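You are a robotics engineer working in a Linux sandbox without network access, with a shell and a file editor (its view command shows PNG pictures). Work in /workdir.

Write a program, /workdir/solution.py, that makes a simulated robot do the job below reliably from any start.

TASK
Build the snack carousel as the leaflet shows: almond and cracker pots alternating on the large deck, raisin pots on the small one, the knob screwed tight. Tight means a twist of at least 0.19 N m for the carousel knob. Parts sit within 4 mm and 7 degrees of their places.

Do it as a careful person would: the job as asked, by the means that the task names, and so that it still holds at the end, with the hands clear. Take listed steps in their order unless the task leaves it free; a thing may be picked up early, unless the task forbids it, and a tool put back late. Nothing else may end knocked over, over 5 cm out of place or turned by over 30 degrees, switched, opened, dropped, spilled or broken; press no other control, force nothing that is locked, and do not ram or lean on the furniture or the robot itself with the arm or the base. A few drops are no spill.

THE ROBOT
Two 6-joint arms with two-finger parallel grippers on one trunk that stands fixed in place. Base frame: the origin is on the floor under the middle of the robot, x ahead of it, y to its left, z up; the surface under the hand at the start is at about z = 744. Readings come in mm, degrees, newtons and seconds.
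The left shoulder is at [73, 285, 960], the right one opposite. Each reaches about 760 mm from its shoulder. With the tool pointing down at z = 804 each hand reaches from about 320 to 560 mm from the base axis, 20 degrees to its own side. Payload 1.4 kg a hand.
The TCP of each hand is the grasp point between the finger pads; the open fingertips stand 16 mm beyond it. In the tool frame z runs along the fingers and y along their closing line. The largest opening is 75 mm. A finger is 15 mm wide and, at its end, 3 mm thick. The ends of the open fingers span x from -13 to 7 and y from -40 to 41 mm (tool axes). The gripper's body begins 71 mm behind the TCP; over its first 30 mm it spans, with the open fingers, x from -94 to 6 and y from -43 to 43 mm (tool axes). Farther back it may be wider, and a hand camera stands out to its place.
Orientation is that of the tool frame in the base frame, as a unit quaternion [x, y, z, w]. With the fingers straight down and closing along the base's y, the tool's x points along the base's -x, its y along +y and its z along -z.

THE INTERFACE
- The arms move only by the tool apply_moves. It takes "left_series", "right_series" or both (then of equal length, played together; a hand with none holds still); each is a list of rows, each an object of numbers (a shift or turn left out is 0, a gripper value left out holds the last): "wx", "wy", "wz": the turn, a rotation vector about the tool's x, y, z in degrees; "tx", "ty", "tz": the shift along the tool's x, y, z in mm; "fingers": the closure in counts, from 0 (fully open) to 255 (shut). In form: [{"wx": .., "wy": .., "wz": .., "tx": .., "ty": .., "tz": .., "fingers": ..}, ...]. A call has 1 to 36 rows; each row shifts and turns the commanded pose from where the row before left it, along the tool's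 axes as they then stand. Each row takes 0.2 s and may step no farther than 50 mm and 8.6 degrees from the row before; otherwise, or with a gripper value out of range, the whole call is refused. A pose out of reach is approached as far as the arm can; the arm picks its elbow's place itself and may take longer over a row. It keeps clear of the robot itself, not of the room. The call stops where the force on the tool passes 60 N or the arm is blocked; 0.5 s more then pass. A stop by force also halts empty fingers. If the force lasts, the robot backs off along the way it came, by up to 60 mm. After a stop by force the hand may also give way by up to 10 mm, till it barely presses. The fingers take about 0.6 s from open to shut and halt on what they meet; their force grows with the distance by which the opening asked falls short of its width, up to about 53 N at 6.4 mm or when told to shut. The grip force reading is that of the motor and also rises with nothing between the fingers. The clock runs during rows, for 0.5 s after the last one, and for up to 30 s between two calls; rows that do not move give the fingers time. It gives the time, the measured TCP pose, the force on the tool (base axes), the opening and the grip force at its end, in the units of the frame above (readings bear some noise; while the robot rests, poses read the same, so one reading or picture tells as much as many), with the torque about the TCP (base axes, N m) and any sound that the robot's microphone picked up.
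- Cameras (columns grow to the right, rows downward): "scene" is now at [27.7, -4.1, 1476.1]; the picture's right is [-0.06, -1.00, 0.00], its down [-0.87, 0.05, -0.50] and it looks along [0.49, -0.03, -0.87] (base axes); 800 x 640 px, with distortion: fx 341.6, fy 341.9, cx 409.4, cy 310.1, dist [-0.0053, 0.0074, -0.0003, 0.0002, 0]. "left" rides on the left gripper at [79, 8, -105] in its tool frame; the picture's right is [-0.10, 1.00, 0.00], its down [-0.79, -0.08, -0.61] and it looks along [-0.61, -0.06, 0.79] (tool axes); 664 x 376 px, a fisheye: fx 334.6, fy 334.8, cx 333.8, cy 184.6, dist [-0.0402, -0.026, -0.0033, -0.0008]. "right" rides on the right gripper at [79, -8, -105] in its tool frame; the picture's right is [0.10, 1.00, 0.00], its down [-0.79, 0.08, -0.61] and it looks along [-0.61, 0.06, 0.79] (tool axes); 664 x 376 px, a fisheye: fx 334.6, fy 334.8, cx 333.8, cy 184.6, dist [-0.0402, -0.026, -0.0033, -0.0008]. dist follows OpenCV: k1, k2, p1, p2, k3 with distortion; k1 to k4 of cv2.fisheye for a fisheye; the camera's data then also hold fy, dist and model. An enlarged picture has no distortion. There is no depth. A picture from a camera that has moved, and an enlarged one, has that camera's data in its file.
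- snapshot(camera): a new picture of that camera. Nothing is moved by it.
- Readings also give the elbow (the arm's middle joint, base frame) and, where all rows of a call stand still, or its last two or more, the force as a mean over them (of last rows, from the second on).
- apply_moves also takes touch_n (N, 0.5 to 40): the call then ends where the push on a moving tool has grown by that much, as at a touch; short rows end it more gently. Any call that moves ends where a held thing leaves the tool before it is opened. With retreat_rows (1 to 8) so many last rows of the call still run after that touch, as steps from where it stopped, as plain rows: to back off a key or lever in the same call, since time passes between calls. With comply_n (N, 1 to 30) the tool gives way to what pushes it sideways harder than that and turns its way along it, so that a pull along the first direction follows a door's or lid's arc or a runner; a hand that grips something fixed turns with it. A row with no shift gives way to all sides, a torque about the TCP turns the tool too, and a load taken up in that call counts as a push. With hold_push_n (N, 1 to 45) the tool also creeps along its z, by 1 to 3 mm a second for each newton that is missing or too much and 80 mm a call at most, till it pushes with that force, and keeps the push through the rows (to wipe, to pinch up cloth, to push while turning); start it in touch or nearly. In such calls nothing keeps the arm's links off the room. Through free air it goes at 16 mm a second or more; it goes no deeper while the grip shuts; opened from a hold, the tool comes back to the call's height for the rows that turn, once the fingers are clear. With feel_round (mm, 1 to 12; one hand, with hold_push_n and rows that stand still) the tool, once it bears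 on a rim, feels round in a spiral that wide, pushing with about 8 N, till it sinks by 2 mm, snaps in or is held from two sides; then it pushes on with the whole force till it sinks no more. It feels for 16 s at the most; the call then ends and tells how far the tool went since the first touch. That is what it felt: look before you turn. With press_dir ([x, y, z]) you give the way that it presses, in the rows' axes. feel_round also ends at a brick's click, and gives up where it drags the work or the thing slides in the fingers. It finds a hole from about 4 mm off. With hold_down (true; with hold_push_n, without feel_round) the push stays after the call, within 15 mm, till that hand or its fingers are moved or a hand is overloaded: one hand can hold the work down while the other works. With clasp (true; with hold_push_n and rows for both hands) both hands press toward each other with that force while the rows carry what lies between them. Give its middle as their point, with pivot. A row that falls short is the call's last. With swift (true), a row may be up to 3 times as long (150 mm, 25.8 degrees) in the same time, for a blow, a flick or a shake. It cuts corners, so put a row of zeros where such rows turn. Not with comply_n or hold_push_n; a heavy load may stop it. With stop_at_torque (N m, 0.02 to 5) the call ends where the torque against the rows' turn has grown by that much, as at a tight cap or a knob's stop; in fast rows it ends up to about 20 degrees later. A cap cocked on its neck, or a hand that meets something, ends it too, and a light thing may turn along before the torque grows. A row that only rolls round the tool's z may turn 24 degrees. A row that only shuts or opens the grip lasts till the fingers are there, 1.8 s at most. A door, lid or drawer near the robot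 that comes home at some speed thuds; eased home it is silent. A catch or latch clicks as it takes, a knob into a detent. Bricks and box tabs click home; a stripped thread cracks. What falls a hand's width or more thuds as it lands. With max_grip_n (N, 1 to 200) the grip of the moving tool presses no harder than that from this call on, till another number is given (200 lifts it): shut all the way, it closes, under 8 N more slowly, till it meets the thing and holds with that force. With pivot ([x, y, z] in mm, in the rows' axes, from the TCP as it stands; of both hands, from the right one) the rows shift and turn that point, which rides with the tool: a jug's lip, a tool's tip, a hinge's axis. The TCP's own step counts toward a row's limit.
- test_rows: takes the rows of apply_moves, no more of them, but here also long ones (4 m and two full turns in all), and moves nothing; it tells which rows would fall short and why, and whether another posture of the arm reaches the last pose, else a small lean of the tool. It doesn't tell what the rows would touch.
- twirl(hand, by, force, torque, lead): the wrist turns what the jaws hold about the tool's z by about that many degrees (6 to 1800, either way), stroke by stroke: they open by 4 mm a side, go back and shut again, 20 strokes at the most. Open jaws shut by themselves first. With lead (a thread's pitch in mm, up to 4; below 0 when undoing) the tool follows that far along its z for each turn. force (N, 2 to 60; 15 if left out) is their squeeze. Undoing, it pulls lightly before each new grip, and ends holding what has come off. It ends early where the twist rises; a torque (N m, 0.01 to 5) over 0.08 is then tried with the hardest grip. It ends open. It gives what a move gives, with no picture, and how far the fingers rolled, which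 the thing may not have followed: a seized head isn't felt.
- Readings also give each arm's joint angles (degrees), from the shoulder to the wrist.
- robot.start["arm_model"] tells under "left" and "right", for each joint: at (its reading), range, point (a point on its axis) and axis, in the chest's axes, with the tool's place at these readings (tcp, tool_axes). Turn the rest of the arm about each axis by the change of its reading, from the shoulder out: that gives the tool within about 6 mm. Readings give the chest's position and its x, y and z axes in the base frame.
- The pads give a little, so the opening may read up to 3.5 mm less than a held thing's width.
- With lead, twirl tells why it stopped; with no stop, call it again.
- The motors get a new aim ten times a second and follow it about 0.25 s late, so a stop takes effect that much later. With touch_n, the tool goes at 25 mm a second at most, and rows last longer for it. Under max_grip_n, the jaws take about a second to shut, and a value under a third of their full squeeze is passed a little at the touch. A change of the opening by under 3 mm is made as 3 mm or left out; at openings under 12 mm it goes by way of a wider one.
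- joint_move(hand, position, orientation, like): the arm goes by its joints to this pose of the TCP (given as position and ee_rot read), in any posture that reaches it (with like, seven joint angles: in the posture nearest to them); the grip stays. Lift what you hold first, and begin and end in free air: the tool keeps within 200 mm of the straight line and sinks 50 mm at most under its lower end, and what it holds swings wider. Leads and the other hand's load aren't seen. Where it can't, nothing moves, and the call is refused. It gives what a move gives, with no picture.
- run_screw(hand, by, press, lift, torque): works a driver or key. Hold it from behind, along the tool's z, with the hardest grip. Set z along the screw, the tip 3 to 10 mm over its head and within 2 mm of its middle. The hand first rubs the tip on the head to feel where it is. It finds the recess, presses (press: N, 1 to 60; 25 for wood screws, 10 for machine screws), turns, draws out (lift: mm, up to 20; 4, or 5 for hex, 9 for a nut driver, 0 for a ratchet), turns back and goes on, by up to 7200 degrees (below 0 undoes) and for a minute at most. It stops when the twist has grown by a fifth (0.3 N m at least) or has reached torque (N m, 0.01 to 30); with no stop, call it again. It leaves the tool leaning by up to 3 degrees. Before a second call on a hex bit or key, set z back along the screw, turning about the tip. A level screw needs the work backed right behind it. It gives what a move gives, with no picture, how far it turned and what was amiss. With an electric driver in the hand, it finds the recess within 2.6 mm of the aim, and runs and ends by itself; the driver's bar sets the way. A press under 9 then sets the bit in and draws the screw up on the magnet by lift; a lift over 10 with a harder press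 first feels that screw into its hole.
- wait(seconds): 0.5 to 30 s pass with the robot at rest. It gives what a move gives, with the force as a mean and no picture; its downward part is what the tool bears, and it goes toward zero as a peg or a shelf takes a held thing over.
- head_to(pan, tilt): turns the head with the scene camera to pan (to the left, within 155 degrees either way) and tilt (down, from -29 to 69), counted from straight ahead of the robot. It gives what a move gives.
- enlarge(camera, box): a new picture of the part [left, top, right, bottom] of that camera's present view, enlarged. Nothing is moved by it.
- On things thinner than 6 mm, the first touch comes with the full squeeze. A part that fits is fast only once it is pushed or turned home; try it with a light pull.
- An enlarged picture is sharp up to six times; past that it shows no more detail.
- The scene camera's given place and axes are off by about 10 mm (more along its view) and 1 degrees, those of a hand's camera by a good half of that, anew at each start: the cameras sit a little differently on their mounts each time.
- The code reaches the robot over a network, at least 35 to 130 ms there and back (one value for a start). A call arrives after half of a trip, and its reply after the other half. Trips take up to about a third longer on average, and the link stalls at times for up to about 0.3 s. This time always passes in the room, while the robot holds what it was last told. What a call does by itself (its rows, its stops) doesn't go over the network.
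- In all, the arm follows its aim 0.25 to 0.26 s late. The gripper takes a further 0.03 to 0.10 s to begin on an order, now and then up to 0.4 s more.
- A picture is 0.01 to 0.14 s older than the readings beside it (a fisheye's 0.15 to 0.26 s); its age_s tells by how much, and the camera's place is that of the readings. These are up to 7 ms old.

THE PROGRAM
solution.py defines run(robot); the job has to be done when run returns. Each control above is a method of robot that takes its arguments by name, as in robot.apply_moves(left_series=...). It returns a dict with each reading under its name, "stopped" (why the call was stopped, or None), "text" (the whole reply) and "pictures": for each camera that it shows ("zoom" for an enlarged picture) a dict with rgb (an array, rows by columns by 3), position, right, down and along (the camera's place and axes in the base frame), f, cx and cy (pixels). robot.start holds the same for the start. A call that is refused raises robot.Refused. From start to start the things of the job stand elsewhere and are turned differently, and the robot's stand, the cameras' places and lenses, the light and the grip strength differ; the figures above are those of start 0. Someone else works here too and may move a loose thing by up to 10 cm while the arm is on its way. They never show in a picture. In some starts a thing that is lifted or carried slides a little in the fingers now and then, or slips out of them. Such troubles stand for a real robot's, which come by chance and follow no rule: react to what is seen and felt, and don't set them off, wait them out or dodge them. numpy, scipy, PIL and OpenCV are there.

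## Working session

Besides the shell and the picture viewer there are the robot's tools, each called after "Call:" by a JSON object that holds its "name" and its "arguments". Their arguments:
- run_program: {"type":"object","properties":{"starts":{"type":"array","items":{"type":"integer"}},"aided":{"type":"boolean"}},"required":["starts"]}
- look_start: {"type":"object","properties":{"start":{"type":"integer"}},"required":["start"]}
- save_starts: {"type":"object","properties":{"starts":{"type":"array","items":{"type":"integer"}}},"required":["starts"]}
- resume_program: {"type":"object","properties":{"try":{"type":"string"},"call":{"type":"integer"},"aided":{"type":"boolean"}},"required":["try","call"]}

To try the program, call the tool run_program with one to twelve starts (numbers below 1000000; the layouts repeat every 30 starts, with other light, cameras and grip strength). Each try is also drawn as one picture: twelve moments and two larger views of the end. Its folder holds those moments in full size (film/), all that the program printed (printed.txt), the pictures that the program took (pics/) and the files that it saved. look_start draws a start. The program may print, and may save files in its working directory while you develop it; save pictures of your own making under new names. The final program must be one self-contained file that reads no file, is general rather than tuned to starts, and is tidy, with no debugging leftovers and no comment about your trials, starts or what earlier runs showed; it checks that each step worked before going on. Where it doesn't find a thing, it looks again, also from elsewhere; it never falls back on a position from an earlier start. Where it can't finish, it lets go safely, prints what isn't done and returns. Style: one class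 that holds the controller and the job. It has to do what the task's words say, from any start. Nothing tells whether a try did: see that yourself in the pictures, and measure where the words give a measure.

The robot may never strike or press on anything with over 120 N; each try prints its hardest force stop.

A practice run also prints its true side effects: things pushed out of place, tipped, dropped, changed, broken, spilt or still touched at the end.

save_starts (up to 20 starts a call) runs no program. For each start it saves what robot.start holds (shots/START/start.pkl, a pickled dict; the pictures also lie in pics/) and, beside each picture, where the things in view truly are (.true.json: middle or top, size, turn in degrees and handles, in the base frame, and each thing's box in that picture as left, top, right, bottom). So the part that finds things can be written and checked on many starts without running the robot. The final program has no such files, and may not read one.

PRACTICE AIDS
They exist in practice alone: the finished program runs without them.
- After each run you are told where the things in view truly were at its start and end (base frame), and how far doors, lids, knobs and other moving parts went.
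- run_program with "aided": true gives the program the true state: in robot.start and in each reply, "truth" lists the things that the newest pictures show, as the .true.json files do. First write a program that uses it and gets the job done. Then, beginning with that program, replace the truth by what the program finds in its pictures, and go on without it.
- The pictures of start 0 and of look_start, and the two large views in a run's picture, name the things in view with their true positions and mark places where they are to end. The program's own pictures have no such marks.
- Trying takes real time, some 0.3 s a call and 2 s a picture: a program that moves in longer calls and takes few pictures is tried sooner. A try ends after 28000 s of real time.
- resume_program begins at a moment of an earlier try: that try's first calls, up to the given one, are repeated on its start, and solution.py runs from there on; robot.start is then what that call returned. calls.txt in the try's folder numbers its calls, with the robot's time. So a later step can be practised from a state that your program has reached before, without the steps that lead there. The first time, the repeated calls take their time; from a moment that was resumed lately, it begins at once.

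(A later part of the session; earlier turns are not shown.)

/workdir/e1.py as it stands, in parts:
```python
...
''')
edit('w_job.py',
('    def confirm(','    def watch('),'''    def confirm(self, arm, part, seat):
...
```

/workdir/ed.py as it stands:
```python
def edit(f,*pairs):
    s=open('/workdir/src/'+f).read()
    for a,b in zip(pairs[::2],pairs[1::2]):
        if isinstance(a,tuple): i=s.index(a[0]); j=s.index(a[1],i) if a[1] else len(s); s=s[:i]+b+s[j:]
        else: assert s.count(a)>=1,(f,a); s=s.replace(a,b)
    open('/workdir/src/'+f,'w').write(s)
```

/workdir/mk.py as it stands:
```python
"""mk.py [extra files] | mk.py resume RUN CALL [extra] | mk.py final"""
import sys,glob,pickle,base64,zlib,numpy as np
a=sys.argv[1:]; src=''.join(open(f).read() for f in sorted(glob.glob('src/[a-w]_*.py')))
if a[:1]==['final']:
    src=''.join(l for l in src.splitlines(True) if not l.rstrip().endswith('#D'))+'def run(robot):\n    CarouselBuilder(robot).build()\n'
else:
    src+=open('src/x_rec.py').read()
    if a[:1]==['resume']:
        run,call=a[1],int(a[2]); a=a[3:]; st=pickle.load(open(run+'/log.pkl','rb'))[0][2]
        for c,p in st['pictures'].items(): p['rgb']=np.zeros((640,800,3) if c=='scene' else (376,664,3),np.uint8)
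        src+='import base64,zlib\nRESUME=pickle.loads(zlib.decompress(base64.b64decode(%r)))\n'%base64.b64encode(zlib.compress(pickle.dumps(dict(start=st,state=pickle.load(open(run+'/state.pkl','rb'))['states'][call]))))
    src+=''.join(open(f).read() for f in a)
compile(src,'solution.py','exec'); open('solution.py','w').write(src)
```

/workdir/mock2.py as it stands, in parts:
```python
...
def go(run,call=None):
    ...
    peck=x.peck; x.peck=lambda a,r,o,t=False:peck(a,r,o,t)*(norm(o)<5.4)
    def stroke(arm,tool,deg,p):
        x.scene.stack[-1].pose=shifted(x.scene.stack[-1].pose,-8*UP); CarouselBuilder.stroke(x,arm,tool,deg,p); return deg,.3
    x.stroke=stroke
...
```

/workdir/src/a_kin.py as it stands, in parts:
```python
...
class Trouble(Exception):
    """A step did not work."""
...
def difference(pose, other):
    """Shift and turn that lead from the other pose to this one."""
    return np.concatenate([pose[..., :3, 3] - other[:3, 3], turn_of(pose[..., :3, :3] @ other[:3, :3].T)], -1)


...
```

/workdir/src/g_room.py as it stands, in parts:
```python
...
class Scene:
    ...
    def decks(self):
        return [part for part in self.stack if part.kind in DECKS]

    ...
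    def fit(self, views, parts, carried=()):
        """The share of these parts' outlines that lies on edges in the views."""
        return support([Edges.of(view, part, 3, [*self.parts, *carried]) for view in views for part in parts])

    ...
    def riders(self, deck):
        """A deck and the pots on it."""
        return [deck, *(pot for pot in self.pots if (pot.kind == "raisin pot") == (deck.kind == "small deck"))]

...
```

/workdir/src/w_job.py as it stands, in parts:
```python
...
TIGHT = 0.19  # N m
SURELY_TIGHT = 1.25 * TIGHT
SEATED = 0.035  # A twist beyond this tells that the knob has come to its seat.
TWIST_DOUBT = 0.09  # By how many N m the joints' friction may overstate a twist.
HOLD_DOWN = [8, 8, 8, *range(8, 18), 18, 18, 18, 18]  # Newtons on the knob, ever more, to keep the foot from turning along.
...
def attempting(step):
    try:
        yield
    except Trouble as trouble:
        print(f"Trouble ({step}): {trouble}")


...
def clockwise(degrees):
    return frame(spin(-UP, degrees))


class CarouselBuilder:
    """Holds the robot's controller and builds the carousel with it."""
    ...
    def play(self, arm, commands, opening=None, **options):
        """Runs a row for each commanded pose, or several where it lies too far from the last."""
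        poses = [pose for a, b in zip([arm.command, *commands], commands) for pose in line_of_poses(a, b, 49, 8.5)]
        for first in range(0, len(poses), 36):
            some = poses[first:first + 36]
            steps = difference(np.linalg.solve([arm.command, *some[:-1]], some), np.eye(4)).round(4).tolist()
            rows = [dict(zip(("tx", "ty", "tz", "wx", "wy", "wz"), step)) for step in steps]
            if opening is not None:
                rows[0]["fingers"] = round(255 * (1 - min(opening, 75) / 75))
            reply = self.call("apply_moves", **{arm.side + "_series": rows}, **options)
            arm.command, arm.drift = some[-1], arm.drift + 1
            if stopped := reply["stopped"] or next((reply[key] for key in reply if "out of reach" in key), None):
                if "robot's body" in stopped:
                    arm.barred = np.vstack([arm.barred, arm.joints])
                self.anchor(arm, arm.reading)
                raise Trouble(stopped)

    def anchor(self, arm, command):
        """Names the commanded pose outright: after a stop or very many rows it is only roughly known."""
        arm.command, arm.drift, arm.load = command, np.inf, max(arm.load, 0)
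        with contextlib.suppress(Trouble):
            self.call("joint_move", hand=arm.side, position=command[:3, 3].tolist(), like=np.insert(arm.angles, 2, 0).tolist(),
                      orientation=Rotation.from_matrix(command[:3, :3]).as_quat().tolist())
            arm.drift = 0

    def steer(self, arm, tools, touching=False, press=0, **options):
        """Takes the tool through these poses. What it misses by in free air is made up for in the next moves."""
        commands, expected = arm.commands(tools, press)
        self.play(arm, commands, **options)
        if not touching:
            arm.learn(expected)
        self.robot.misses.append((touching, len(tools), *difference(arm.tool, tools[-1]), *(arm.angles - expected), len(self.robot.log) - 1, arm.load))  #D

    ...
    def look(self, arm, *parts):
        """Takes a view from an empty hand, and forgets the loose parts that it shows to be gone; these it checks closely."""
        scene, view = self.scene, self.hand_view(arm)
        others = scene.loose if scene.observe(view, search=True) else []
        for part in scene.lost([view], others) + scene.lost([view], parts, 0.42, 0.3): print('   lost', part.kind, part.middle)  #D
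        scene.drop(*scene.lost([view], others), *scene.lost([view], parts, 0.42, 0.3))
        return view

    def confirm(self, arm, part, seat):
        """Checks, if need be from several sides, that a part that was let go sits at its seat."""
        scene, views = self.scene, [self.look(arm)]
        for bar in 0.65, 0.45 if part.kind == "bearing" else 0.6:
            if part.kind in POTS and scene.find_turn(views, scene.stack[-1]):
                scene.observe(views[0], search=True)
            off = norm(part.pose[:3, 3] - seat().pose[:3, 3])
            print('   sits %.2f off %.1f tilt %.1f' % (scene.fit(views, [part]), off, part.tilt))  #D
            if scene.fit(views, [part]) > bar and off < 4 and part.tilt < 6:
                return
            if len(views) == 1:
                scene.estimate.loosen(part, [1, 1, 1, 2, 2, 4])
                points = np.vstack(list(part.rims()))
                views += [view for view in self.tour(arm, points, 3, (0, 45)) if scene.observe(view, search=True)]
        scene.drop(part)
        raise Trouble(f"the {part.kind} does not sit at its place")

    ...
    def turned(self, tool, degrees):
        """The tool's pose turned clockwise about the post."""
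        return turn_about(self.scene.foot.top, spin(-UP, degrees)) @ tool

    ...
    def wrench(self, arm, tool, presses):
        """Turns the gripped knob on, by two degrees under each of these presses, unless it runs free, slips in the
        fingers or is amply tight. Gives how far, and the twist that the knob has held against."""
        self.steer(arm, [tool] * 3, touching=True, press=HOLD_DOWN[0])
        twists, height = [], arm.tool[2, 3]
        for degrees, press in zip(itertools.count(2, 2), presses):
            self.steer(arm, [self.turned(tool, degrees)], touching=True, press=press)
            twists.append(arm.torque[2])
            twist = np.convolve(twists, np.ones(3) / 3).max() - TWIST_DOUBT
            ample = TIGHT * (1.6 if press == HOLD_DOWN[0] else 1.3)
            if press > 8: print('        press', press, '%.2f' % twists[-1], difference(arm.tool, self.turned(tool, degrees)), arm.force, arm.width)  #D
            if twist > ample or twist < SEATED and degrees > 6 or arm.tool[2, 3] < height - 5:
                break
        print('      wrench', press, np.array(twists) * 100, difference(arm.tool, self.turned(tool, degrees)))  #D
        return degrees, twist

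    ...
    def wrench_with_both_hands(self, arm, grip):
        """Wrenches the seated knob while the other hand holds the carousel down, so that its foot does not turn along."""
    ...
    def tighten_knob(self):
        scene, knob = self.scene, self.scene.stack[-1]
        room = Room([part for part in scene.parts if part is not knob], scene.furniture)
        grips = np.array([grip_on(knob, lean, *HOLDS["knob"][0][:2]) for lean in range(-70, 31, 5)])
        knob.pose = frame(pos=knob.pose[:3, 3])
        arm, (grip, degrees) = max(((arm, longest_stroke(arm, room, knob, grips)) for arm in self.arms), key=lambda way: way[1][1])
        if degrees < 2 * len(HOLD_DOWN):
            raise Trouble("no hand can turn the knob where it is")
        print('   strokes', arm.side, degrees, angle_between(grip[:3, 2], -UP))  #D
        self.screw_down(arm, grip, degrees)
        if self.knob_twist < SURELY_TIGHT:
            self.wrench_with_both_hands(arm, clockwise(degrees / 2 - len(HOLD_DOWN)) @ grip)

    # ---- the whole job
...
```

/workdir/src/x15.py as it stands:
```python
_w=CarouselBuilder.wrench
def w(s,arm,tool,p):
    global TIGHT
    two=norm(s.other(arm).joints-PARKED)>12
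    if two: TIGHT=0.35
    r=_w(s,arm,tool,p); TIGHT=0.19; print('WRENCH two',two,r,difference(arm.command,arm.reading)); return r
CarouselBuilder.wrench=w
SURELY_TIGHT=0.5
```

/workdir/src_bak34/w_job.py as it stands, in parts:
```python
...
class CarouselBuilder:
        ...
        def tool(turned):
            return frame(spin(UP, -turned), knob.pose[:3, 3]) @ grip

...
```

```bash
cd /workdir && export OMP_NUM_THREADS=1 OPENBLAS_NUM_THREADS=1 && python3 - <<'E'
from ed import edit
edit('w_job.py',
'''                self.anchor(arm, arm.reading)
                raise Trouble(stopped)''','''                for each in self.arms:
                    if each is arm or each.load < 0:
                        self.anchor(each, each.reading)
                raise Trouble(stopped)''',
("        twists, height = [], arm.tool[2, 3]","        print('      wrench'"),'''        twists, twist, height = [], 0, arm.tool[2, 3]
        with attempting("wrenching the knob"):
            for degrees, press in zip(itertools.count(2, 2), presses):
                self.steer(arm, [self.turned(tool, degrees)], touching=True, press=press)
                twists.append(arm.torque[2])
                twist = np.convolve(twists, np.ones(3) / 3).max() - TWIST_DOUBT
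                if press > 8: print('        press', press, '%.2f' % twists[-1], difference(arm.tool, self.turned(tool, degrees)), arm.force, arm.width)  #D
                if twist > 1.6 * TIGHT or twist < SEATED and degrees > 8 or arm.tool[2, 3] < height - 5:
                    break
''')
E
python3 mk.py && sed -i 's/return deg,.3/return deg,.2/' mock2.py && python3 mock2.py 033_start199 603 | tail -12 && python3 mk.py resume runs/033_start199 799 src/x15.py
```

```text
STEP None 0 call 0 t 0
   strokes right 142.5 45.00000000000001
   stroke gap 5.2 turned 142 [-6.7 -3.2 -5.9 -1.2  2.   0.1] [2. 0. 3.] [ 0.2  0.2 -0.3] 0.0
        press 9 0.03 [-11.5  -5.6  -8.   -1.6   2.9   0.1] [ 0.2  0.2 -0.3] 0.0
      wrench 9 [3. 3. 3. 3. 3.] [-11.5  -5.6  -8.   -1.6   2.9   0.1]
   stroke gap -3.4 turned 10 [-11.5  -5.6  -8.   -1.6   2.9   0.1] [2. 0. 3.] [ 0.2  0.2 -0.3] 0.0
   pressing lean 45 [-0.4  5.6 -5.2  2.9  0.2  0.5] [ 0.  -0.3 -0.1] [ -6.1  19.8 -53.6   8.3   2.2   1. ]
Traceback (most recent call last):
  File "/workdir/mock2.py", line 32, in <module>
    if __name__=='__main__': go(sys.argv[1],*map(int,sys.argv[2:]))
                             ~~^^^^^^^^^^^^^^^^^^^^^^^^^^^^^^^^^^^^
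  File "/workdir/mock2.py", line 31, in go
    t=time.time(); x.build(); print('MOCK',run,m.n,'calls %.0f s, cpu %.0f'%(m.t,time.time()-t))
                   ~~~~~~~^^
  File "src/w_job.py", line 784, in build
    finished, failures = self.next_step(), 0
                         ~~~~~~~~~~~~~~^^
  File "src/w_job.py", line 729, in next_step
    self.tighten_knob()
    ~~~~~~~~~~~~~~~~~^^
  File "src/w_job.py", line 715, in tighten_knob
    self.wrench_with_both_hands(arm, clockwise(degrees / 2 - len(HOLD_DOWN)) @ grip)
    ~~~~~~~~~~~~~~~~~~~~~~~~~~~^^^^^^^^^^^^^^^^^^^^^^^^^^^^^^^^^^^^^^^^^^^^^^^^^^^^^
  File "src/w_job.py", line 697, in wrench_with_both_hands
    self.knob_twist = max(self.knob_twist, self.stroke(arm, grip, degrees, seated=True)[1])
                                           ~~~~~~~~~~~^^^^^^^^^^^^^^^^^^^^^^^^^^^^^^^^^
TypeError: go.<locals>.stroke() got an unexpected keyword argument 'seated'
```

```bash
cd /workdir && export OMP_NUM_THREADS=1 OPENBLAS_NUM_THREADS=1 && sed -i 's/def stroke(arm,tool,deg,p):/def stroke(arm,tool,deg,seated):/; s/stroke(x,arm,tool,deg,p)/stroke(x,arm,tool,deg,seated)/' mock2.py && python3 mock2.py 033_start199 603 | tail -5 && python3 mk.py resume runs/033_start199 799 src/x15.py
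```

```text
        press 9 0.03 [-12.4  -5.7 -12.   -1.9   3.4   0. ] [ 0.2  0.2 -0.3] 0.0
      wrench 9 [3. 3. 3. 3. 3.] [-12.4  -5.7 -12.   -1.9   3.4   0. ]
   stroke gap -11.5 turned 10 [-12.4  -5.7 -12.   -1.9   3.4   0. ] [2. 0. 3.] [ 0.2  0.2 -0.3] 0.0
The carousel is built; its knob has held 0.20 N m.
MOCK 033_start199 46 calls 74 s, cpu 3
```

Call:
{"name": "resume_program", "arguments": {"try": "runs/033_start199", "call": 799}}

```text
start 199: the program ran to its end; ended at 1709 s after 93 calls; force stops 0; side effects: none; picture: runs/037_start199/film.png
truly, at the start (base frame, mm): thrust bearing middle [387.0, -204.0, 751.0], turned -80.0 degrees; large deck middle [352.0, 250.0, 765.0], turned -93.0 degrees; almond pot middle [497.0, -280.0, 777.0], turned -10.0 degrees; cracker pot middle [579.0, -255.0, 777.0], turned 20.0 degrees; almond pot middle [581.0, -425.0, 777.0], turned 130.0 degrees; cracker pot middle [591.0, -323.0, 777.0], turned 36.0 degrees; almond pot middle [336.0, -390.0, 760.0], turned -85.0 degrees; cracker pot middle [463.0, -191.0, 777.0], turned -150.0 degrees; long spacer middle [401.0, -287.0, 766.0], turned -80.0 degrees; small deck middle [421.0, 462.0, 763.0], turned -30.0 degrees; raisin pot middle [622.0, -514.0, 769.0], turned -107.0 degrees; raisin pot middle [491.0, -356.0, 769.0], turned -70.0 degrees; raisin pot middle [455.0, -491.0, 769.0], turned -171.0 degrees; short spacer middle [515.0, -151.0, 754.0], turned 135.0 degrees; brass collar middle [475.0, -427.0, 750.0], turned 31.0 degrees; carousel knob middle [554.0, -491.0, 766.0], turned 56.0 degrees
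truly, at the end (base frame, mm): large deck middle [458.0, -5.0, 792.0], turned -103.0 degrees; almond pot middle [386.0, 12.0, 812.0], turned -148.0 degrees; almond pot middle [479.0, -77.0, 812.0], turned -92.0 degrees; cracker pot middle [436.0, 67.0, 812.0], turned -127.0 degrees; almond pot middle [509.0, 49.0, 812.0], turned 51.0 degrees; cracker pot middle [407.0, -59.0, 812.0], turned -94.0 degrees; small deck middle [457.0, -4.0, 873.0], turned -165.0 degrees; raisin pot middle [509.0, -17.0, 888.0], turned 96.0 degrees; raisin pot middle [420.0, -41.0, 888.0], turned 32.0 degrees; raisin pot middle [442.0, 47.0, 889.0], turned 109.0 degrees; short spacer middle [457.0, -4.0, 901.0], turned -11.0 degrees; brass collar middle [457.0, -4.0, 916.0], turned -56.0 degrees; carousel knob middle [457.0, -4.0, 944.0], turned -65.0 degrees
0.7704750735936591
The carousel is built; its knob has held 0.32 N m.
                                                                                                                                                                                                                                                                                                                                                                                                                                                                                                                                                                                                                                                                                                                                                                                                                                                                                                                                                                                                                                                                                                                                                                                                                                                                                                                                                                                                                                                                                                                                   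                                                                                                                                                                                                                                                                                                                                                                                                                                                                                                                                                                                                                                                                                                                                                                                                                                                                                                                                                             
END t 1709.2 real 596 cpu 22
```

```bash
cd /workdir; grep -v "^ *$" runs/037_start199/printed.txt | cut -c1-190; ls runs/037_start199/film runs/037_start199/pics | grep png | tr '\n' ' '
```

```text
STEP None 0 call 0 t 0
   strokes left 142.5 34.999999999999986
   knob 3 0.86 [ 1.   0.5 -0.3] gap 3.1
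   knob 6 0.91 [-0.2 -0.  -0. ] gap 3.1
   knob 9 0.88 [-0.5 -0.8 -0. ] gap 3.1
   stroke gap 3.1 turned 142 [ 1.9  2.1 -4.3  0.9  0.1  0.9] [-3. -5. 19.] [-3.   1.6  7. ] 39.6
   knob 19 0.83 [2.2 1.4 0.7] gap 3.2
        press 9 0.23 [ 0.5  0.8 -1.6 -0.1  0.1  1.4] [ 2.1 -2.7  9.8] 39.2
        press 10 0.21 [ 0.9  1.6 -2.1  0.1  0.5  1.2] [-1.3  0.8  7.2] 39.2
        press 11 0.20 [ 1.2  1.3 -2.  -0.1  0.5  1.5] [ 1.7 -1.  10.4] 39.2
        press 12 0.15 [ 1.4  1.1 -1.8  0.1  0.4  1.6] [ 2.2 -1.8 11.4] 39.2
        press 13 0.20 [ 1.4  1.5 -2.5 -0.1  0.1  1.1] [ 1.5 -2.8 11.4] 39.2
        press 14 0.25 [ 1.2  1.9 -2.8  0.2  0.4  1.9] [-2.6  0.6 11.8] 39.2
        press 15 0.20 [ 0.5  2.  -2.6  0.3  0.6  1.8] [ 0.3 -1.2 14.1] 39.2
        press 16 0.22 [ 0.4  2.5 -3.1  0.3  0.6  1.8] [-0.7  0.1 12.6] 39.2
        press 17 0.20 [-0.3  1.6 -3.3  0.3  0.7  1.4] [-1.7  0.  14.9] 39.2
        press 18 0.25 [ 0.2  2.9 -3.4  0.4  0.8  1.6] [-0.6  1.1 15.7] 39.2
        press 18 0.25 [-0.   2.8 -3.3  0.7  0.8  1.7] [-1.4 -0.6 15. ] 39.2
        press 18 0.27 [ 0.7  3.1 -3.5  0.5  0.7  1.8] [-0.8 -1.2 15.7] 39.2
        press 18 0.25 [ 0.4  2.9 -3.5  0.8  0.7  2.1] [-1.9  1.2 15.6] 39.2
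      wrench 18 [15. 18. 27. 19. 23. 21. 20. 15. 20. 25. 20. 22. 20. 25. 25. 27. 25.] [ 0.4  2.9 -3.5  0.8  0.7  2.1]
WRENCH two False (34, np.float64(0.16666666666666666)) [-48.2  41.6 -75.   12.7  14.3  -1.3]
   stroke gap 3.2 turned 34 [ 0.4  2.9 -3.5  0.8  0.7  2.1] [-15.   1.  25.] [-1.9  1.2 15.6] 39.2
   knob 43 0.85 [2.  2.5 0.4] gap 3.5
   turned by -46 0.24487645932750735 0.6447207634861182
   turned by 14 0.3675214512074382 0.7164397189056418
   see 52 + raisin pot 0.85/0.42 [ 0.3 -0.3 -1.1] 
   pressing lean 40 [ 1.   0.1  2.6  0.1  0.8 -1. ] [-0.5 -0.3 16.1] [-25.  -26.2 -66.3 -11.7   6.3  -0. ]
   knob 58 0.83 [ 0.4 -0.2 -0.1] gap 2.9
   knob 61 0.84 [1.1 0.7 0.1] gap 3.0
        press 9 0.32 [ 3.9  0.7 -1.1 -0.4 -0.2  2.1] [ 1.2 -1.3  7.3] 39.6
        press 10 0.29 [ 2.9 -0.4 -1.2 -0.5 -0.3  1.9] [ 3.8 -2.2  9.2] 39.6
        press 11 0.31 [ 3.5  0.7 -1.6 -0.4 -0.2  2.2] [-0.3 -0.4  8.5] 39.6
        press 12 0.23 [ 2.9 -0.4 -1.2 -0.3 -0.1  2.3] [ 1.3 -1.6 11.4] 39.6
        press 13 0.38 [ 3.6  1.3 -1.8 -0.3  0.1  2.4] [-0.1  0.1 10.2] 39.6
        press 14 0.34 [ 3.6  1.1 -2.1 -0.4  0.1  2.3] [ 0.2 -1.5 11.1] 39.6
        press 15 0.22 [ 4.1  1.1 -2.3 -0.3 -0.2  1.7] [ 2.4 -1.8 11.9] 39.2
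        press 16 0.19 [ 3.8  0.9 -2.6 -0.2 -0.2  1.6] [ 1.6  0.2 13.4] 39.2
        press 17 0.25 [ 4.   0.7 -2.7 -0.3 -0.1  2.2] [ 1.  -1.2 15.1] 39.2
        press 18 0.32 [ 4.3  1.2 -3.3 -0.3 -0.3  2.2] [ 1.6 -1.5 16.4] 39.2
        press 18 0.35 [ 5.1  1.5 -3.6  0.1  0.   2.7] [-2.2  0.8 15.8] 39.2
        press 18 0.47 [ 5.9  2.5 -3.3  0.1 -0.1  2.9] [-1.2 -0.8 13.1] 39.2
        press 18 0.42 [ 6.   1.4 -3.5  0.4 -0.1  2.5] [ 1.  -1.2 15.4] 39.2
      wrench 18 [19. 25. 25. 33. 32. 29. 31. 23. 38. 34. 22. 19. 25. 32. 35. 47. 42.] [ 6.   1.4 -3.5  0.4 -0.1  2.5]
WRENCH two True (34, np.float64(0.32333333333333336)) [-54.2  42.5 -75.   12.6  15.1  -1.8]
   stroke gap 3.0 turned 34 [ 6.   1.4 -3.5  0.4 -0.1  2.5] [-20.  -1.  42.] [ 1.  -1.2 15.4] 39.2
   knob 84 0.83 [8.5 3.4 0.3] gap 3.1
   turned by -8 0.5005003707931794 0.81399194814729
   turned by -12 0.3766206748161306 0.7704750735936591
The carousel is built; its knob has held 0.32 N m.
END t 1709.2 real 596 cpu 22
00_0s.png 01_48s.png 02_86s.png 03_192s.png 04_276s.png 05_384s.png 06_615s.png 07_853s.png 08_1107s.png 09_1298s.png 10_1521s.png 11_1709s.png 855_zoom.png 858_left.png 861_left.png 864_left.png 875_left.png 899_left.png 903_zoom.png 904_zoom.png 905_zoom.png 908_right.png 914_left.png 917_left.png 941_left.png 948_zoom.png 949_zoom.png 950_zoom.png 
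```

View /workdir/runs/037_start199/film.png

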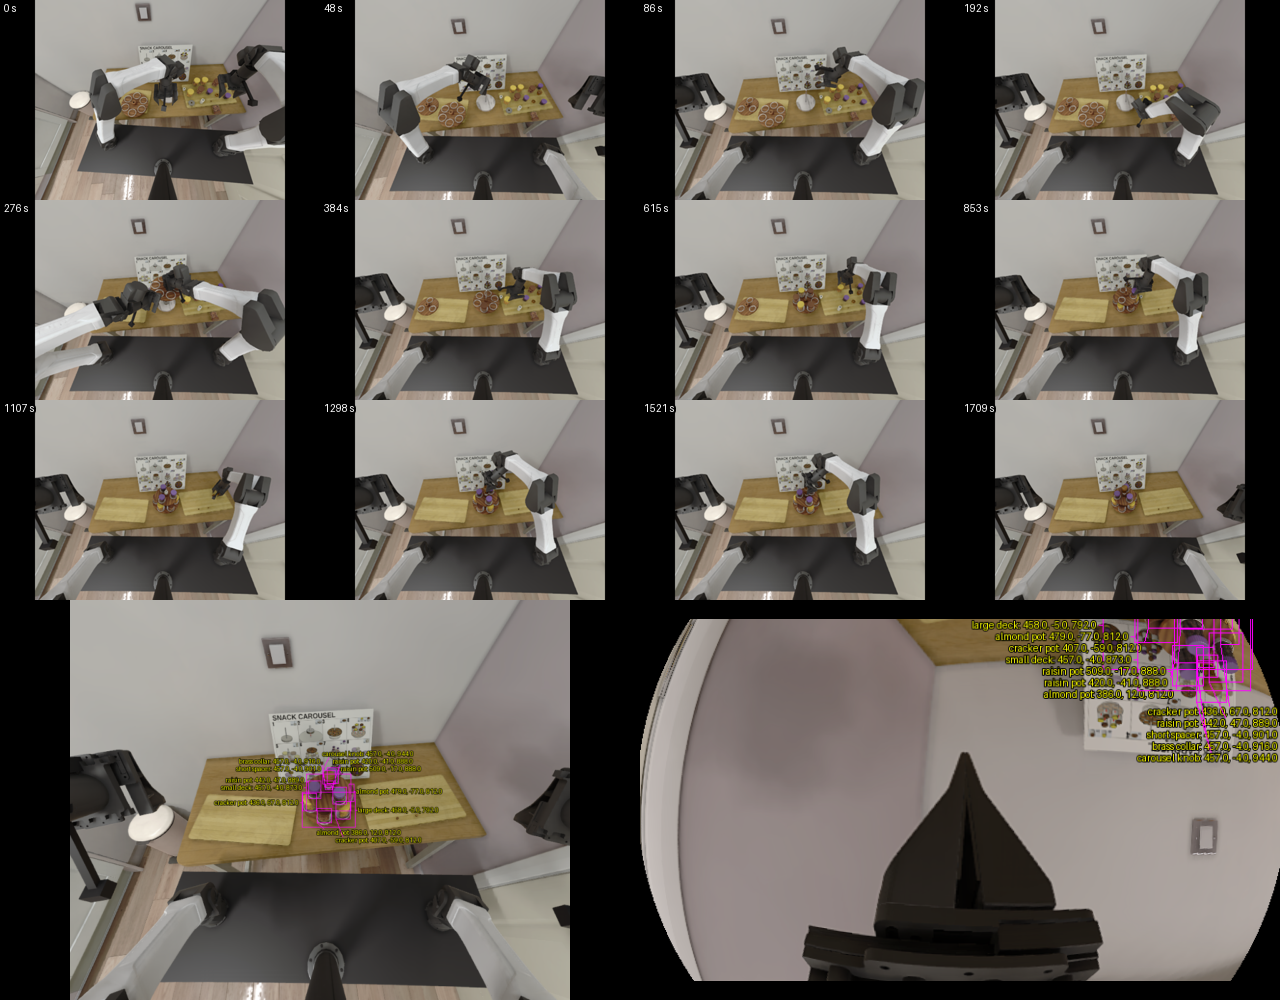

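```bash
cd /workdir && export OMP_NUM_THREADS=1 OPENBLAS_NUM_THREADS=1 && python3 - <<'E'
from ed import edit
edit('w_job.py',
'''        self.look(arm)
        tool = deck.pose @ rest
''','''        if scene.fit([self.look(arm)], scene.riders(deck)) < 0.45:
            raise Trouble("the small deck is not as it was")
        tool = deck.pose @ rest
''',
'''        if self.knob_twist < SURELY_TIGHT:
            self.wrench_with_both_hands(arm, clockwise(degrees / 2 - len(HOLD_DOWN)) @ grip)
''','''        for enough in SURELY_TIGHT, TIGHT:
            if self.knob_twist <= enough:
                self.wrench_with_both_hands(arm, clockwise(degrees / 2 - len(HOLD_DOWN)) @ grip)
''')
E
cat > src/x16.py <<'E'
_sd=CarouselBuilder.screw_down
def sd(s,*a):
    _sd(s,*a); print('ONE HAND',s.knob_twist); s.knob_twist=min(s.knob_twist,0.2)
CarouselBuilder.screw_down=sd
_lk=CarouselBuilder.look
def lk(s,arm,*p):
    v=_lk(s,arm,*p)
    if not s.scene.next_kind: print('DECK FIT',s.scene.fit([v],s.scene.riders(s.scene.decks[-1])))
    return v
CarouselBuilder.look=lk
E
python3 mk.py src/x16.py
```

```text
(no output)
```

Call:
{"name": "run_program", "arguments": {"starts": [220,234,239,230]}}

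```text
start 220: the program ran to its end; ended at 1576 s after 834 calls; force stops 0; side effects: none; picture: runs/038_start220/film.png
truly, at the start (base frame, mm): thrust bearing middle [507.0, -177.0, 750.0], turned -40.0 degrees; large deck middle [559.0, 173.0, 762.0], turned 176.0 degrees; almond pot middle [667.0, -142.0, 769.0], turned -49.0 degrees; cracker pot middle [564.0, -395.0, 773.0], turned 36.0 degrees; almond pot middle [657.0, -419.0, 773.0], turned 120.0 degrees; cracker pot middle [657.0, -344.0, 773.0], turned 80.0 degrees; almond pot middle [482.0, -99.0, 764.0], turned -12.0 degrees; cracker pot middle [587.0, -194.0, 773.0], turned -160.0 degrees; long spacer middle [500.0, -384.0, 763.0], turned 156.0 degrees; small deck middle [600.0, 453.0, 761.0], turned -154.0 degrees; raisin pot middle [698.0, -555.0, 757.0], turned -50.0 degrees; raisin pot middle [574.0, -296.0, 766.0], turned 156.0 degrees; raisin pot middle [437.0, -457.0, 754.0], turned -90.0 degrees; short spacer middle [520.0, -318.0, 753.0], turned -65.0 degrees; brass collar middle [484.0, -511.0, 747.0], turned 170.0 degrees; carousel knob middle [547.0, -497.0, 763.0], turned 68.0 degrees
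truly, at the end (base frame, mm): large deck middle [598.0, -15.0, 786.0], turned 137.0 degrees; cracker pot middle [617.0, -79.0, 804.0], turned 167.0 degrees; almond pot middle [580.0, 48.0, 804.0], turned 40.0 degrees; cracker pot middle [645.0, 32.0, 804.0], turned -16.0 degrees; almond pot middle [552.0, -63.0, 804.0], turned 30.0 degrees; cracker pot middle [534.0, 0.0, 804.0], turned -168.0 degrees; small deck middle [598.0, -15.0, 859.0], turned 147.0 degrees; raisin pot middle [619.0, -57.0, 873.0], turned -114.0 degrees; raisin pot middle [550.0, -12.0, 872.0], turned 85.0 degrees; raisin pot middle [624.0, 24.0, 873.0], turned -106.0 degrees; short spacer middle [598.0, -15.0, 884.0], turned -126.0 degrees; brass collar middle [598.0, -15.0, 897.0], turned 78.0 degrees; carousel knob middle [598.0, -15.0, 923.0], turned 146.0 degrees
8062369871720617
The carousel is built; its knob has held 0.27 N m.
                                                                                                                                                                                                                                                                                                                                                                                                                                                                                                                                                                                                                                                                                                                                                                                                                                                                                                                                                                                                                                                                                                                                                                                                                                                                                                                                                                                                                                                                                                                                 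                                                                                                                                                                                                                                                                                                                                                                                                                                                                                                                                                                                                                                                                                                                                                                                                                                                                                                                                                               
END t 1575.8 real 3549 cpu 167

start 234: the program ran to its end; ended at 1706 s after 861 calls; force stops 0; side effects: none; picture: runs/038_start234/film.png
truly, at the start (base frame, mm): thrust bearing middle [454.0, -227.0, 764.0], turned -84.0 degrees; large deck middle [458.0, 192.0, 777.0], turned 147.0 degrees; almond pot middle [631.0, -160.0, 783.0], turned -61.0 degrees; cracker pot middle [606.0, -247.0, 787.0], turned -106.0 degrees; almond pot middle [616.0, -440.0, 787.0], turned 126.0 degrees; cracker pot middle [608.0, -364.0, 787.0], turned 86.0 degrees; almond pot middle [524.0, -136.0, 772.0], turned -177.0 degrees; cracker pot middle [424.0, -83.0, 779.0], turned -114.0 degrees; long spacer middle [433.0, -143.0, 769.0], turned 7.0 degrees; small deck middle [440.0, 452.0, 775.0], turned -111.0 degrees; raisin pot middle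 [625.0, -531.0, 781.0], turned -54.0 degrees; raisin pot middle [539.0, -371.0, 781.0], turned -74.0 degrees; raisin pot middle [501.0, -442.0, 781.0], turned 50.0 degrees; short spacer middle [501.0, -305.0, 767.0], turned -53.0 degrees; brass collar middle [444.0, -515.0, 760.0], turned -127.0 degrees; carousel knob middle [428.0, -291.0, 778.0], turned -9.0 degrees
truly, at the end (base frame, mm): large deck middle [534.0, -26.0, 801.0], turned -125.0 degrees; almond pot middle [595.0, 3.0, 820.0], turned 154.0 degrees; cracker pot middle [539.0, 42.0, 820.0], turned -166.0 degrees; almond pot middle [478.0, 14.0, 820.0], turned 122.0 degrees; cracker pot middle [472.0, -54.0, 820.0], turned -78.0 degrees; almond pot middle [529.0, -94.0, 820.0], turned 169.0 degrees; cracker pot middle [588.0, -65.0, 820.0], turned 65.0 degrees; small deck middle [534.0, -27.0, 875.0], turned 175.0 degrees; raisin pot middle [538.0, 21.0, 889.0], turned 46.0 degrees; raisin pot middle [488.0, -47.0, 888.0], turned 21.0 degrees; raisin pot middle [574.0, -53.0, 890.0], turned 124.0 degrees; short spacer middle [534.0, -26.0, 901.0], turned -4.0 degrees; brass collar middle [533.0, -27.0, 914.0], turned -82.0 degrees; carousel knob middle [533.0, -26.0, 940.0], turned -82.0 degrees
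7976983574665563
The carousel is built; its knob has held 0.41 N m.
                                                                                                                                                                                                                                                                                                                                                                                                                                                                                                                                                                                                                                                                                                                                                                                                                                                                                                                                                                                                                                                                                                                                                                                                                                                                                                                                                                                                                                                                                                                                                                                                                                                                                                                                                                                                                                                                                                                                                                                                                                                                                                                                                                                                                                                                                                                                                                                                                            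                                                                    
END t 1705.4 real 3777 cpu 274

start 239: the program ran to its end; ended at 1510 s after 789 calls; force stops 0; side effects: none; picture: runs/038_start239/film.png
truly, at the start (base frame, mm): thrust bearing middle [459.0, -243.0, 759.0], turned 170.0 degrees; large deck middle [489.0, 106.0, 773.0], turned 82.0 degrees; almond pot middle [308.0, -419.0, 784.0], turned 11.0 degrees; cracker pot middle [540.0, -199.0, 775.0], turned -93.0 degrees; almond pot middle [479.0, -513.0, 784.0], turned 114.0 degrees; cracker pot middle [348.0, -269.0, 784.0], turned -71.0 degrees; almond pot middle [504.0, -367.0, 784.0], turned -29.0 degrees; cracker pot middle [514.0, -303.0, 784.0], turned 176.0 degrees; long spacer middle [349.0, -162.0, 765.0], turned 179.0 degrees; small deck middle [550.0, 344.0, 771.0], turned 58.0 degrees; raisin pot middle [491.0, -607.0, 777.0], turned 45.0 degrees; raisin pot middle [402.0, -362.0, 777.0], turned -104.0 degrees; raisin pot middle [356.0, -506.0, 777.0], turned -87.0 degrees; short spacer middle [375.0, -208.0, 758.0], turned 10.0 degrees; brass collar middle [346.0, -566.0, 758.0], turned -77.0 degrees; carousel knob middle [416.0, -595.0, 774.0], turned -33.0 degrees
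truly, at the end (base frame, mm): large deck middle [459.0, -101.0, 799.0], turned -165.0 degrees; almond pot middle [390.0, -81.0, 818.0], turned -136.0 degrees; cracker pot middle [407.0, -150.0, 818.0], turned 137.0 degrees; almond pot middle [478.0, -171.0, 818.0], turned -94.0 degrees; almond pot middle [509.0, -50.0, 818.0], turned -129.0 degrees; cracker pot middle [441.0, -32.0, 818.0], turned -73.0 degrees; small deck middle [459.0, -101.0, 877.0], turned -166.0 degrees; raisin pot middle [422.0, -136.0, 891.0], turned 158.0 degrees; raisin pot middle [446.0, -52.0, 891.0], turned 51.0 degrees; raisin pot middle [508.0, -114.0, 891.0], turned -156.0 degrees; short spacer middle [459.0, -101.0, 903.0], turned 27.0 degrees; brass collar middle [459.0, -101.0, 917.0], turned 67.0 degrees; carousel knob middle [460.0, -100.0, 945.0], turned 99.0 degrees
.726674375565446
The carousel is built; its knob has held 0.38 N m.
                                                                                                                                                                                                                                                                                                                                                                                                                                                                                                                                                                                                                                                                                                                                                                                                                                                                                                                                                                                                                                                                                                                                                                                                                                                                                                                                                                                                                                                                                                                   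                                                                                                                                                                                                                                                                                                                                                                                                                                                                                                                                                                                                                                                                                                                                                                                                                                                                                                                                                                             
END t 1509.3 real 3408 cpu 183

start 230: the program ran to its end; ended at 3610 s after 1295 calls; force stops 0; side effects: none; picture: runs/038_start230/film.png
truly, at the start (base frame, mm): thrust bearing middle [449.0, -75.0, 750.0], turned -89.0 degrees; large deck middle [486.0, 336.0, 764.0], turned -75.0 degrees; almond pot middle [669.0, -91.0, 775.0], turned 9.0 degrees; cracker pot middle [695.0, -163.0, 760.0], turned -88.0 degrees; almond pot middle [534.0, -361.0, 776.0], turned 25.0 degrees; cracker pot middle [437.0, -200.0, 776.0], turned 149.0 degrees; almond pot middle [528.0, -157.0, 776.0], turned -119.0 degrees; cracker pot middle [528.0, -20.0, 775.0], turned 94.0 degrees; long spacer middle [607.0, -36.0, 766.0], turned -53.0 degrees; small deck middle [452.0, 566.0, 762.0], turned -81.0 degrees; raisin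 pot middle [499.0, -436.0, 769.0], turned -7.0 degrees; raisin pot middle [519.0, -259.0, 769.0], turned 46.0 degrees; raisin pot middle [442.0, -369.0, 769.0], turned -63.0 degrees; short spacer middle [435.0, -7.0, 747.0], turned -6.0 degrees; brass collar middle [601.0, -369.0, 749.0], turned -35.0 degrees; carousel knob middle [629.0, -448.0, 766.0], turned -100.0 degrees
truly, at the end (base frame, mm): large deck middle [538.0, 83.0, 792.0], turned -29.0 degrees; almond pot middle [669.0, -91.0, 775.0], turned 9.0 degrees; cracker pot middle [462.0, 83.0, 812.0], turned -27.0 degrees; almond pot middle [573.0, 150.0, 812.0], turned 92.0 degrees; cracker pot middle [500.0, 148.0, 812.0], turned -106.0 degrees; almond pot middle [576.0, 18.0, 812.0], turned 9.0 degrees; cracker pot middle [612.0, 84.0, 812.0], turned 50.0 degrees; long spacer middle [607.0, -36.0, 766.0], turned -53.0 degrees; small deck middle [452.0, 566.0, 762.0], turned -81.0 degrees; raisin pot middle [499.0, -436.0, 769.0], turned -7.0 degrees; raisin pot middle [519.0, -259.0, 769.0], turned 46.0 degrees; raisin pot middle [442.0, -369.0, 769.0], turned -63.0 degrees; short spacer middle [385.0, 44.0, 744.0], turned 27.0 degrees; brass collar middle [601.0, -369.0, 749.0], turned -35.0 degrees; carousel knob middle [629.0, -448.0, 766.0], turned -100.0 degrees
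t spacer, put on the collar, put on the knob, screw the knob tight
                                                                                                                                                                                                                                                                                                                                                                                                                                                                                                                                                                                                                                                                                                                                                                                                                                                                                                                                                                                                                                                                                                                                                                                                                                                                                                                                                                                                                                                                                                                                                                                                                                                                                                                                                                                                                                                                                                                                                                                                                                                                                                                                                                                                                                                                                                                                                                                                                             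                                                                   
END t 3610.2 real 7292 cpu 3812
```

```bash
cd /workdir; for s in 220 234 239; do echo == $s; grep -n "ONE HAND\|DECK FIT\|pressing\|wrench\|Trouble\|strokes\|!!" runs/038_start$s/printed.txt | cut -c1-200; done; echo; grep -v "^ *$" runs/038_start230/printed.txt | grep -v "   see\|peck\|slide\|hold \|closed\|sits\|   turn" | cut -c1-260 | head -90
```

```text
== 220
252:   strokes left 112.5 70.00000000000001
305:      wrench 18 [12. 19. 21. 16.  8. 20. 26. 18. 20. 22. 24. 16. 28. 14. 22. 24. 23.] [ 3.1  2.9 -4.6  0.3  0.9  1.5]
308:ONE HAND 0.13999999999999999
312:DECK FIT 0.9009991577820267
313:   pressing lean 55 [-1.1  1.1  1.3  0.7  1.6 -1.1] [-1.6 -0.9 14.6] [-44.1 -26.  -88.7 -10.4  13.8  -2.7]
329:      wrench 18 [15. 19. 20. 23. 27. 26. 28. 34. 28. 32. 28. 31. 41. 30. 34. 41. 34.] [ 2.1 -1.  -3.5 -0.   0.4  1.1]
== 234
273:   strokes right 135.0 65.0
307:   !! call 811 stopped in row 30 (right hand): the torque grew by the amount asked; the commanded pose is [216.4, 349.5, 1170.6] [532.1, -22.7, 950.0] 1637.4
308:      wrench 8 [22. 17. 28. 41. 34. 31. 48. 41.] [ 0.9  1.7 -1.2 -0.2  0.6  1. ]
311:ONE HAND 0.30999999999999994
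315:DECK FIT 0.8920747116795624
316:   pressing lean 65 [-0.4  0.8 -0.5 -0.6  2.6  1.5] [ 0.1  0.3 13.2] [-44.2  27.9 -90.6  10.9  15.5   2.6]
319:      wrench 8 [39. 53. 59.] [-2.3 -1.3 -0.3  0.1  0.1  2.1]
== 239
251:   strokes right 150.0 9.999999999999975
260:      wrench 9 [9. 5. 6. 9. 9.] [-0.8 -0.9 -3.7 -0.4  0.6  0.4]
279:   !! call 724 stopped in row 32 (right hand): the torque grew by the amount asked; the commanded pose is [214.7, 349.4, 1173.1] [458.9, -99.2, 956.4] 1425.5
280:      wrench 8 [25. 23. 35. 21. 28. 33. 28. 32.] [ 0.5 -0.3 -2.1 -0.5 -0.4  2. ]
285:      wrench 9 [35. 31. 48. 34. 39.] [ 0.1  0.4 -2.6 -0.3  0.1  2.8]
288:ONE HAND 0.31333333333333335
292:DECK FIT 0.7876109584753074
293:   pressing lean 50 [-0.5 -1.8  1.3 -0.3  1.6  0.8] [ 0.2  0.2 12.8] [-22.6  33.1 -91.   14.7   7.1   3.1]
296:      wrench 8 [30. 49. 61.] [-0.4 -1.2 -2.5 -0.6  0.2  3.7]

  find foot 0.67/0*
  find large deck 0.95/0*
  find small deck 0.88/0*
  find raisin pot 1.03/0* 1.02/0* 1.02/0*
  find cracker pot 0.97/0* 0.90/0*
  find almond pot 0.89/0* 0.89/0* 0.52/0 0.52/0 0.58/0 0.54/0 0.52/0
calib 7 8 1.0842757383361947
calib 11 19 1.0783819627402502
  find raisin pot 1.20/0* 1.08/0* 1.11/0*
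  find cracker pot 1.12/0* 1.10/11* 0.56/176 0.62/5 0.82/18
  find almond pot 1.06/0* 1.05/0* 0.61/179 0.57/83 0.77/13 0.69/86 0.69/38 0.51/66 0.77/93
  find bearing 0.95/0*
  find long spacer 0.89/0*
  find short spacer 0.85/90 0.50/50
  find knob 0.88/0*
  find collar 1.08/0*
  find cracker pot 
  find almond pot 0.69/86 0.69/38 0.51/66 0.77/93* 0.50/88
  find short spacer 0.85/90* 0.50/50
  find cracker pot 
supports large  0.78 small  0.71 raisin 0.83 raisin 0.79 raisin 0.70 cracke 0.87 cracke 0.84 almond 0.80 almond 0.73 bearin 0.87 long s 0.85 knob 0.74 collar 0.82
  find cracker pot 
  find almond pot 0.71/88 0.51/178 0.71/38 0.96/90*
  find short spacer 0.81/86 0.51/48
  find short spacer 0.53/33
  find cracker pot 
  find short spacer 0.81/86* 0.51/48
  find cracker pot 
  find cracker pot 
  find short spacer 0.82/89
  find short spacer 
  find cracker pot 
  find short spacer 0.82/89*
  find cracker pot 
  find cracker pot 
  find short spacer 0.85/97
  find short spacer 
  find cracker pot 
  find short spacer 0.85/97*
  find cracker pot 
STEP bearing 0 call 116 t 274.2
   lifted 23.0 None [-1.9 -0.4 -1. ]
  find cracker pot 
  find cracker pot 
  find cracker pot 
  find cracker pot 
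  find cracker pot 
  find cracker pot 
  find cracker pot 
  find cracker pot 
  find cracker pot 
STEP large deck 0 call 236 t 585.1
   lifted 24.1 None [-6.1  4.9 -1.9]
  find cracker pot 
  find cracker pot 
  find cracker pot 
  find cracker pot 
  find cracker pot 
  find cracker pot 
  find cracker pot 
  find cracker pot 
  find cracker pot 
STEP pot 0 call 371 t 922.4
   lifted 24.7 None [ 4.7 -3.4 -1.6]
   route gap 22 slack -4.1 [19.7 27. ]
  find cracker pot 
  find cracker pot 
  find cracker pot 
  find cracker pot 
  find cracker pot 
  find cracker pot 
  find cracker pot 
  find cracker pot 
  find cracker pot 
  find cracker pot 
  find cracker pot 
  find cracker pot 
  find cracker pot 
  find cracker pot 
  find cracker pot 
  find cracker pot 
  find cracker pot 
  find cracker pot 
   route gap 22 slack -0.0 [27.  17.8]
   route gap 22 slack -0.0 [27.  17.8]
STEP pot 0 call 456 t 1176.0
   lifted 24.0 None [-3.4 -3.  -1.3]
  find cracker pot 
  find cracker pot 
  find cracker pot 
```

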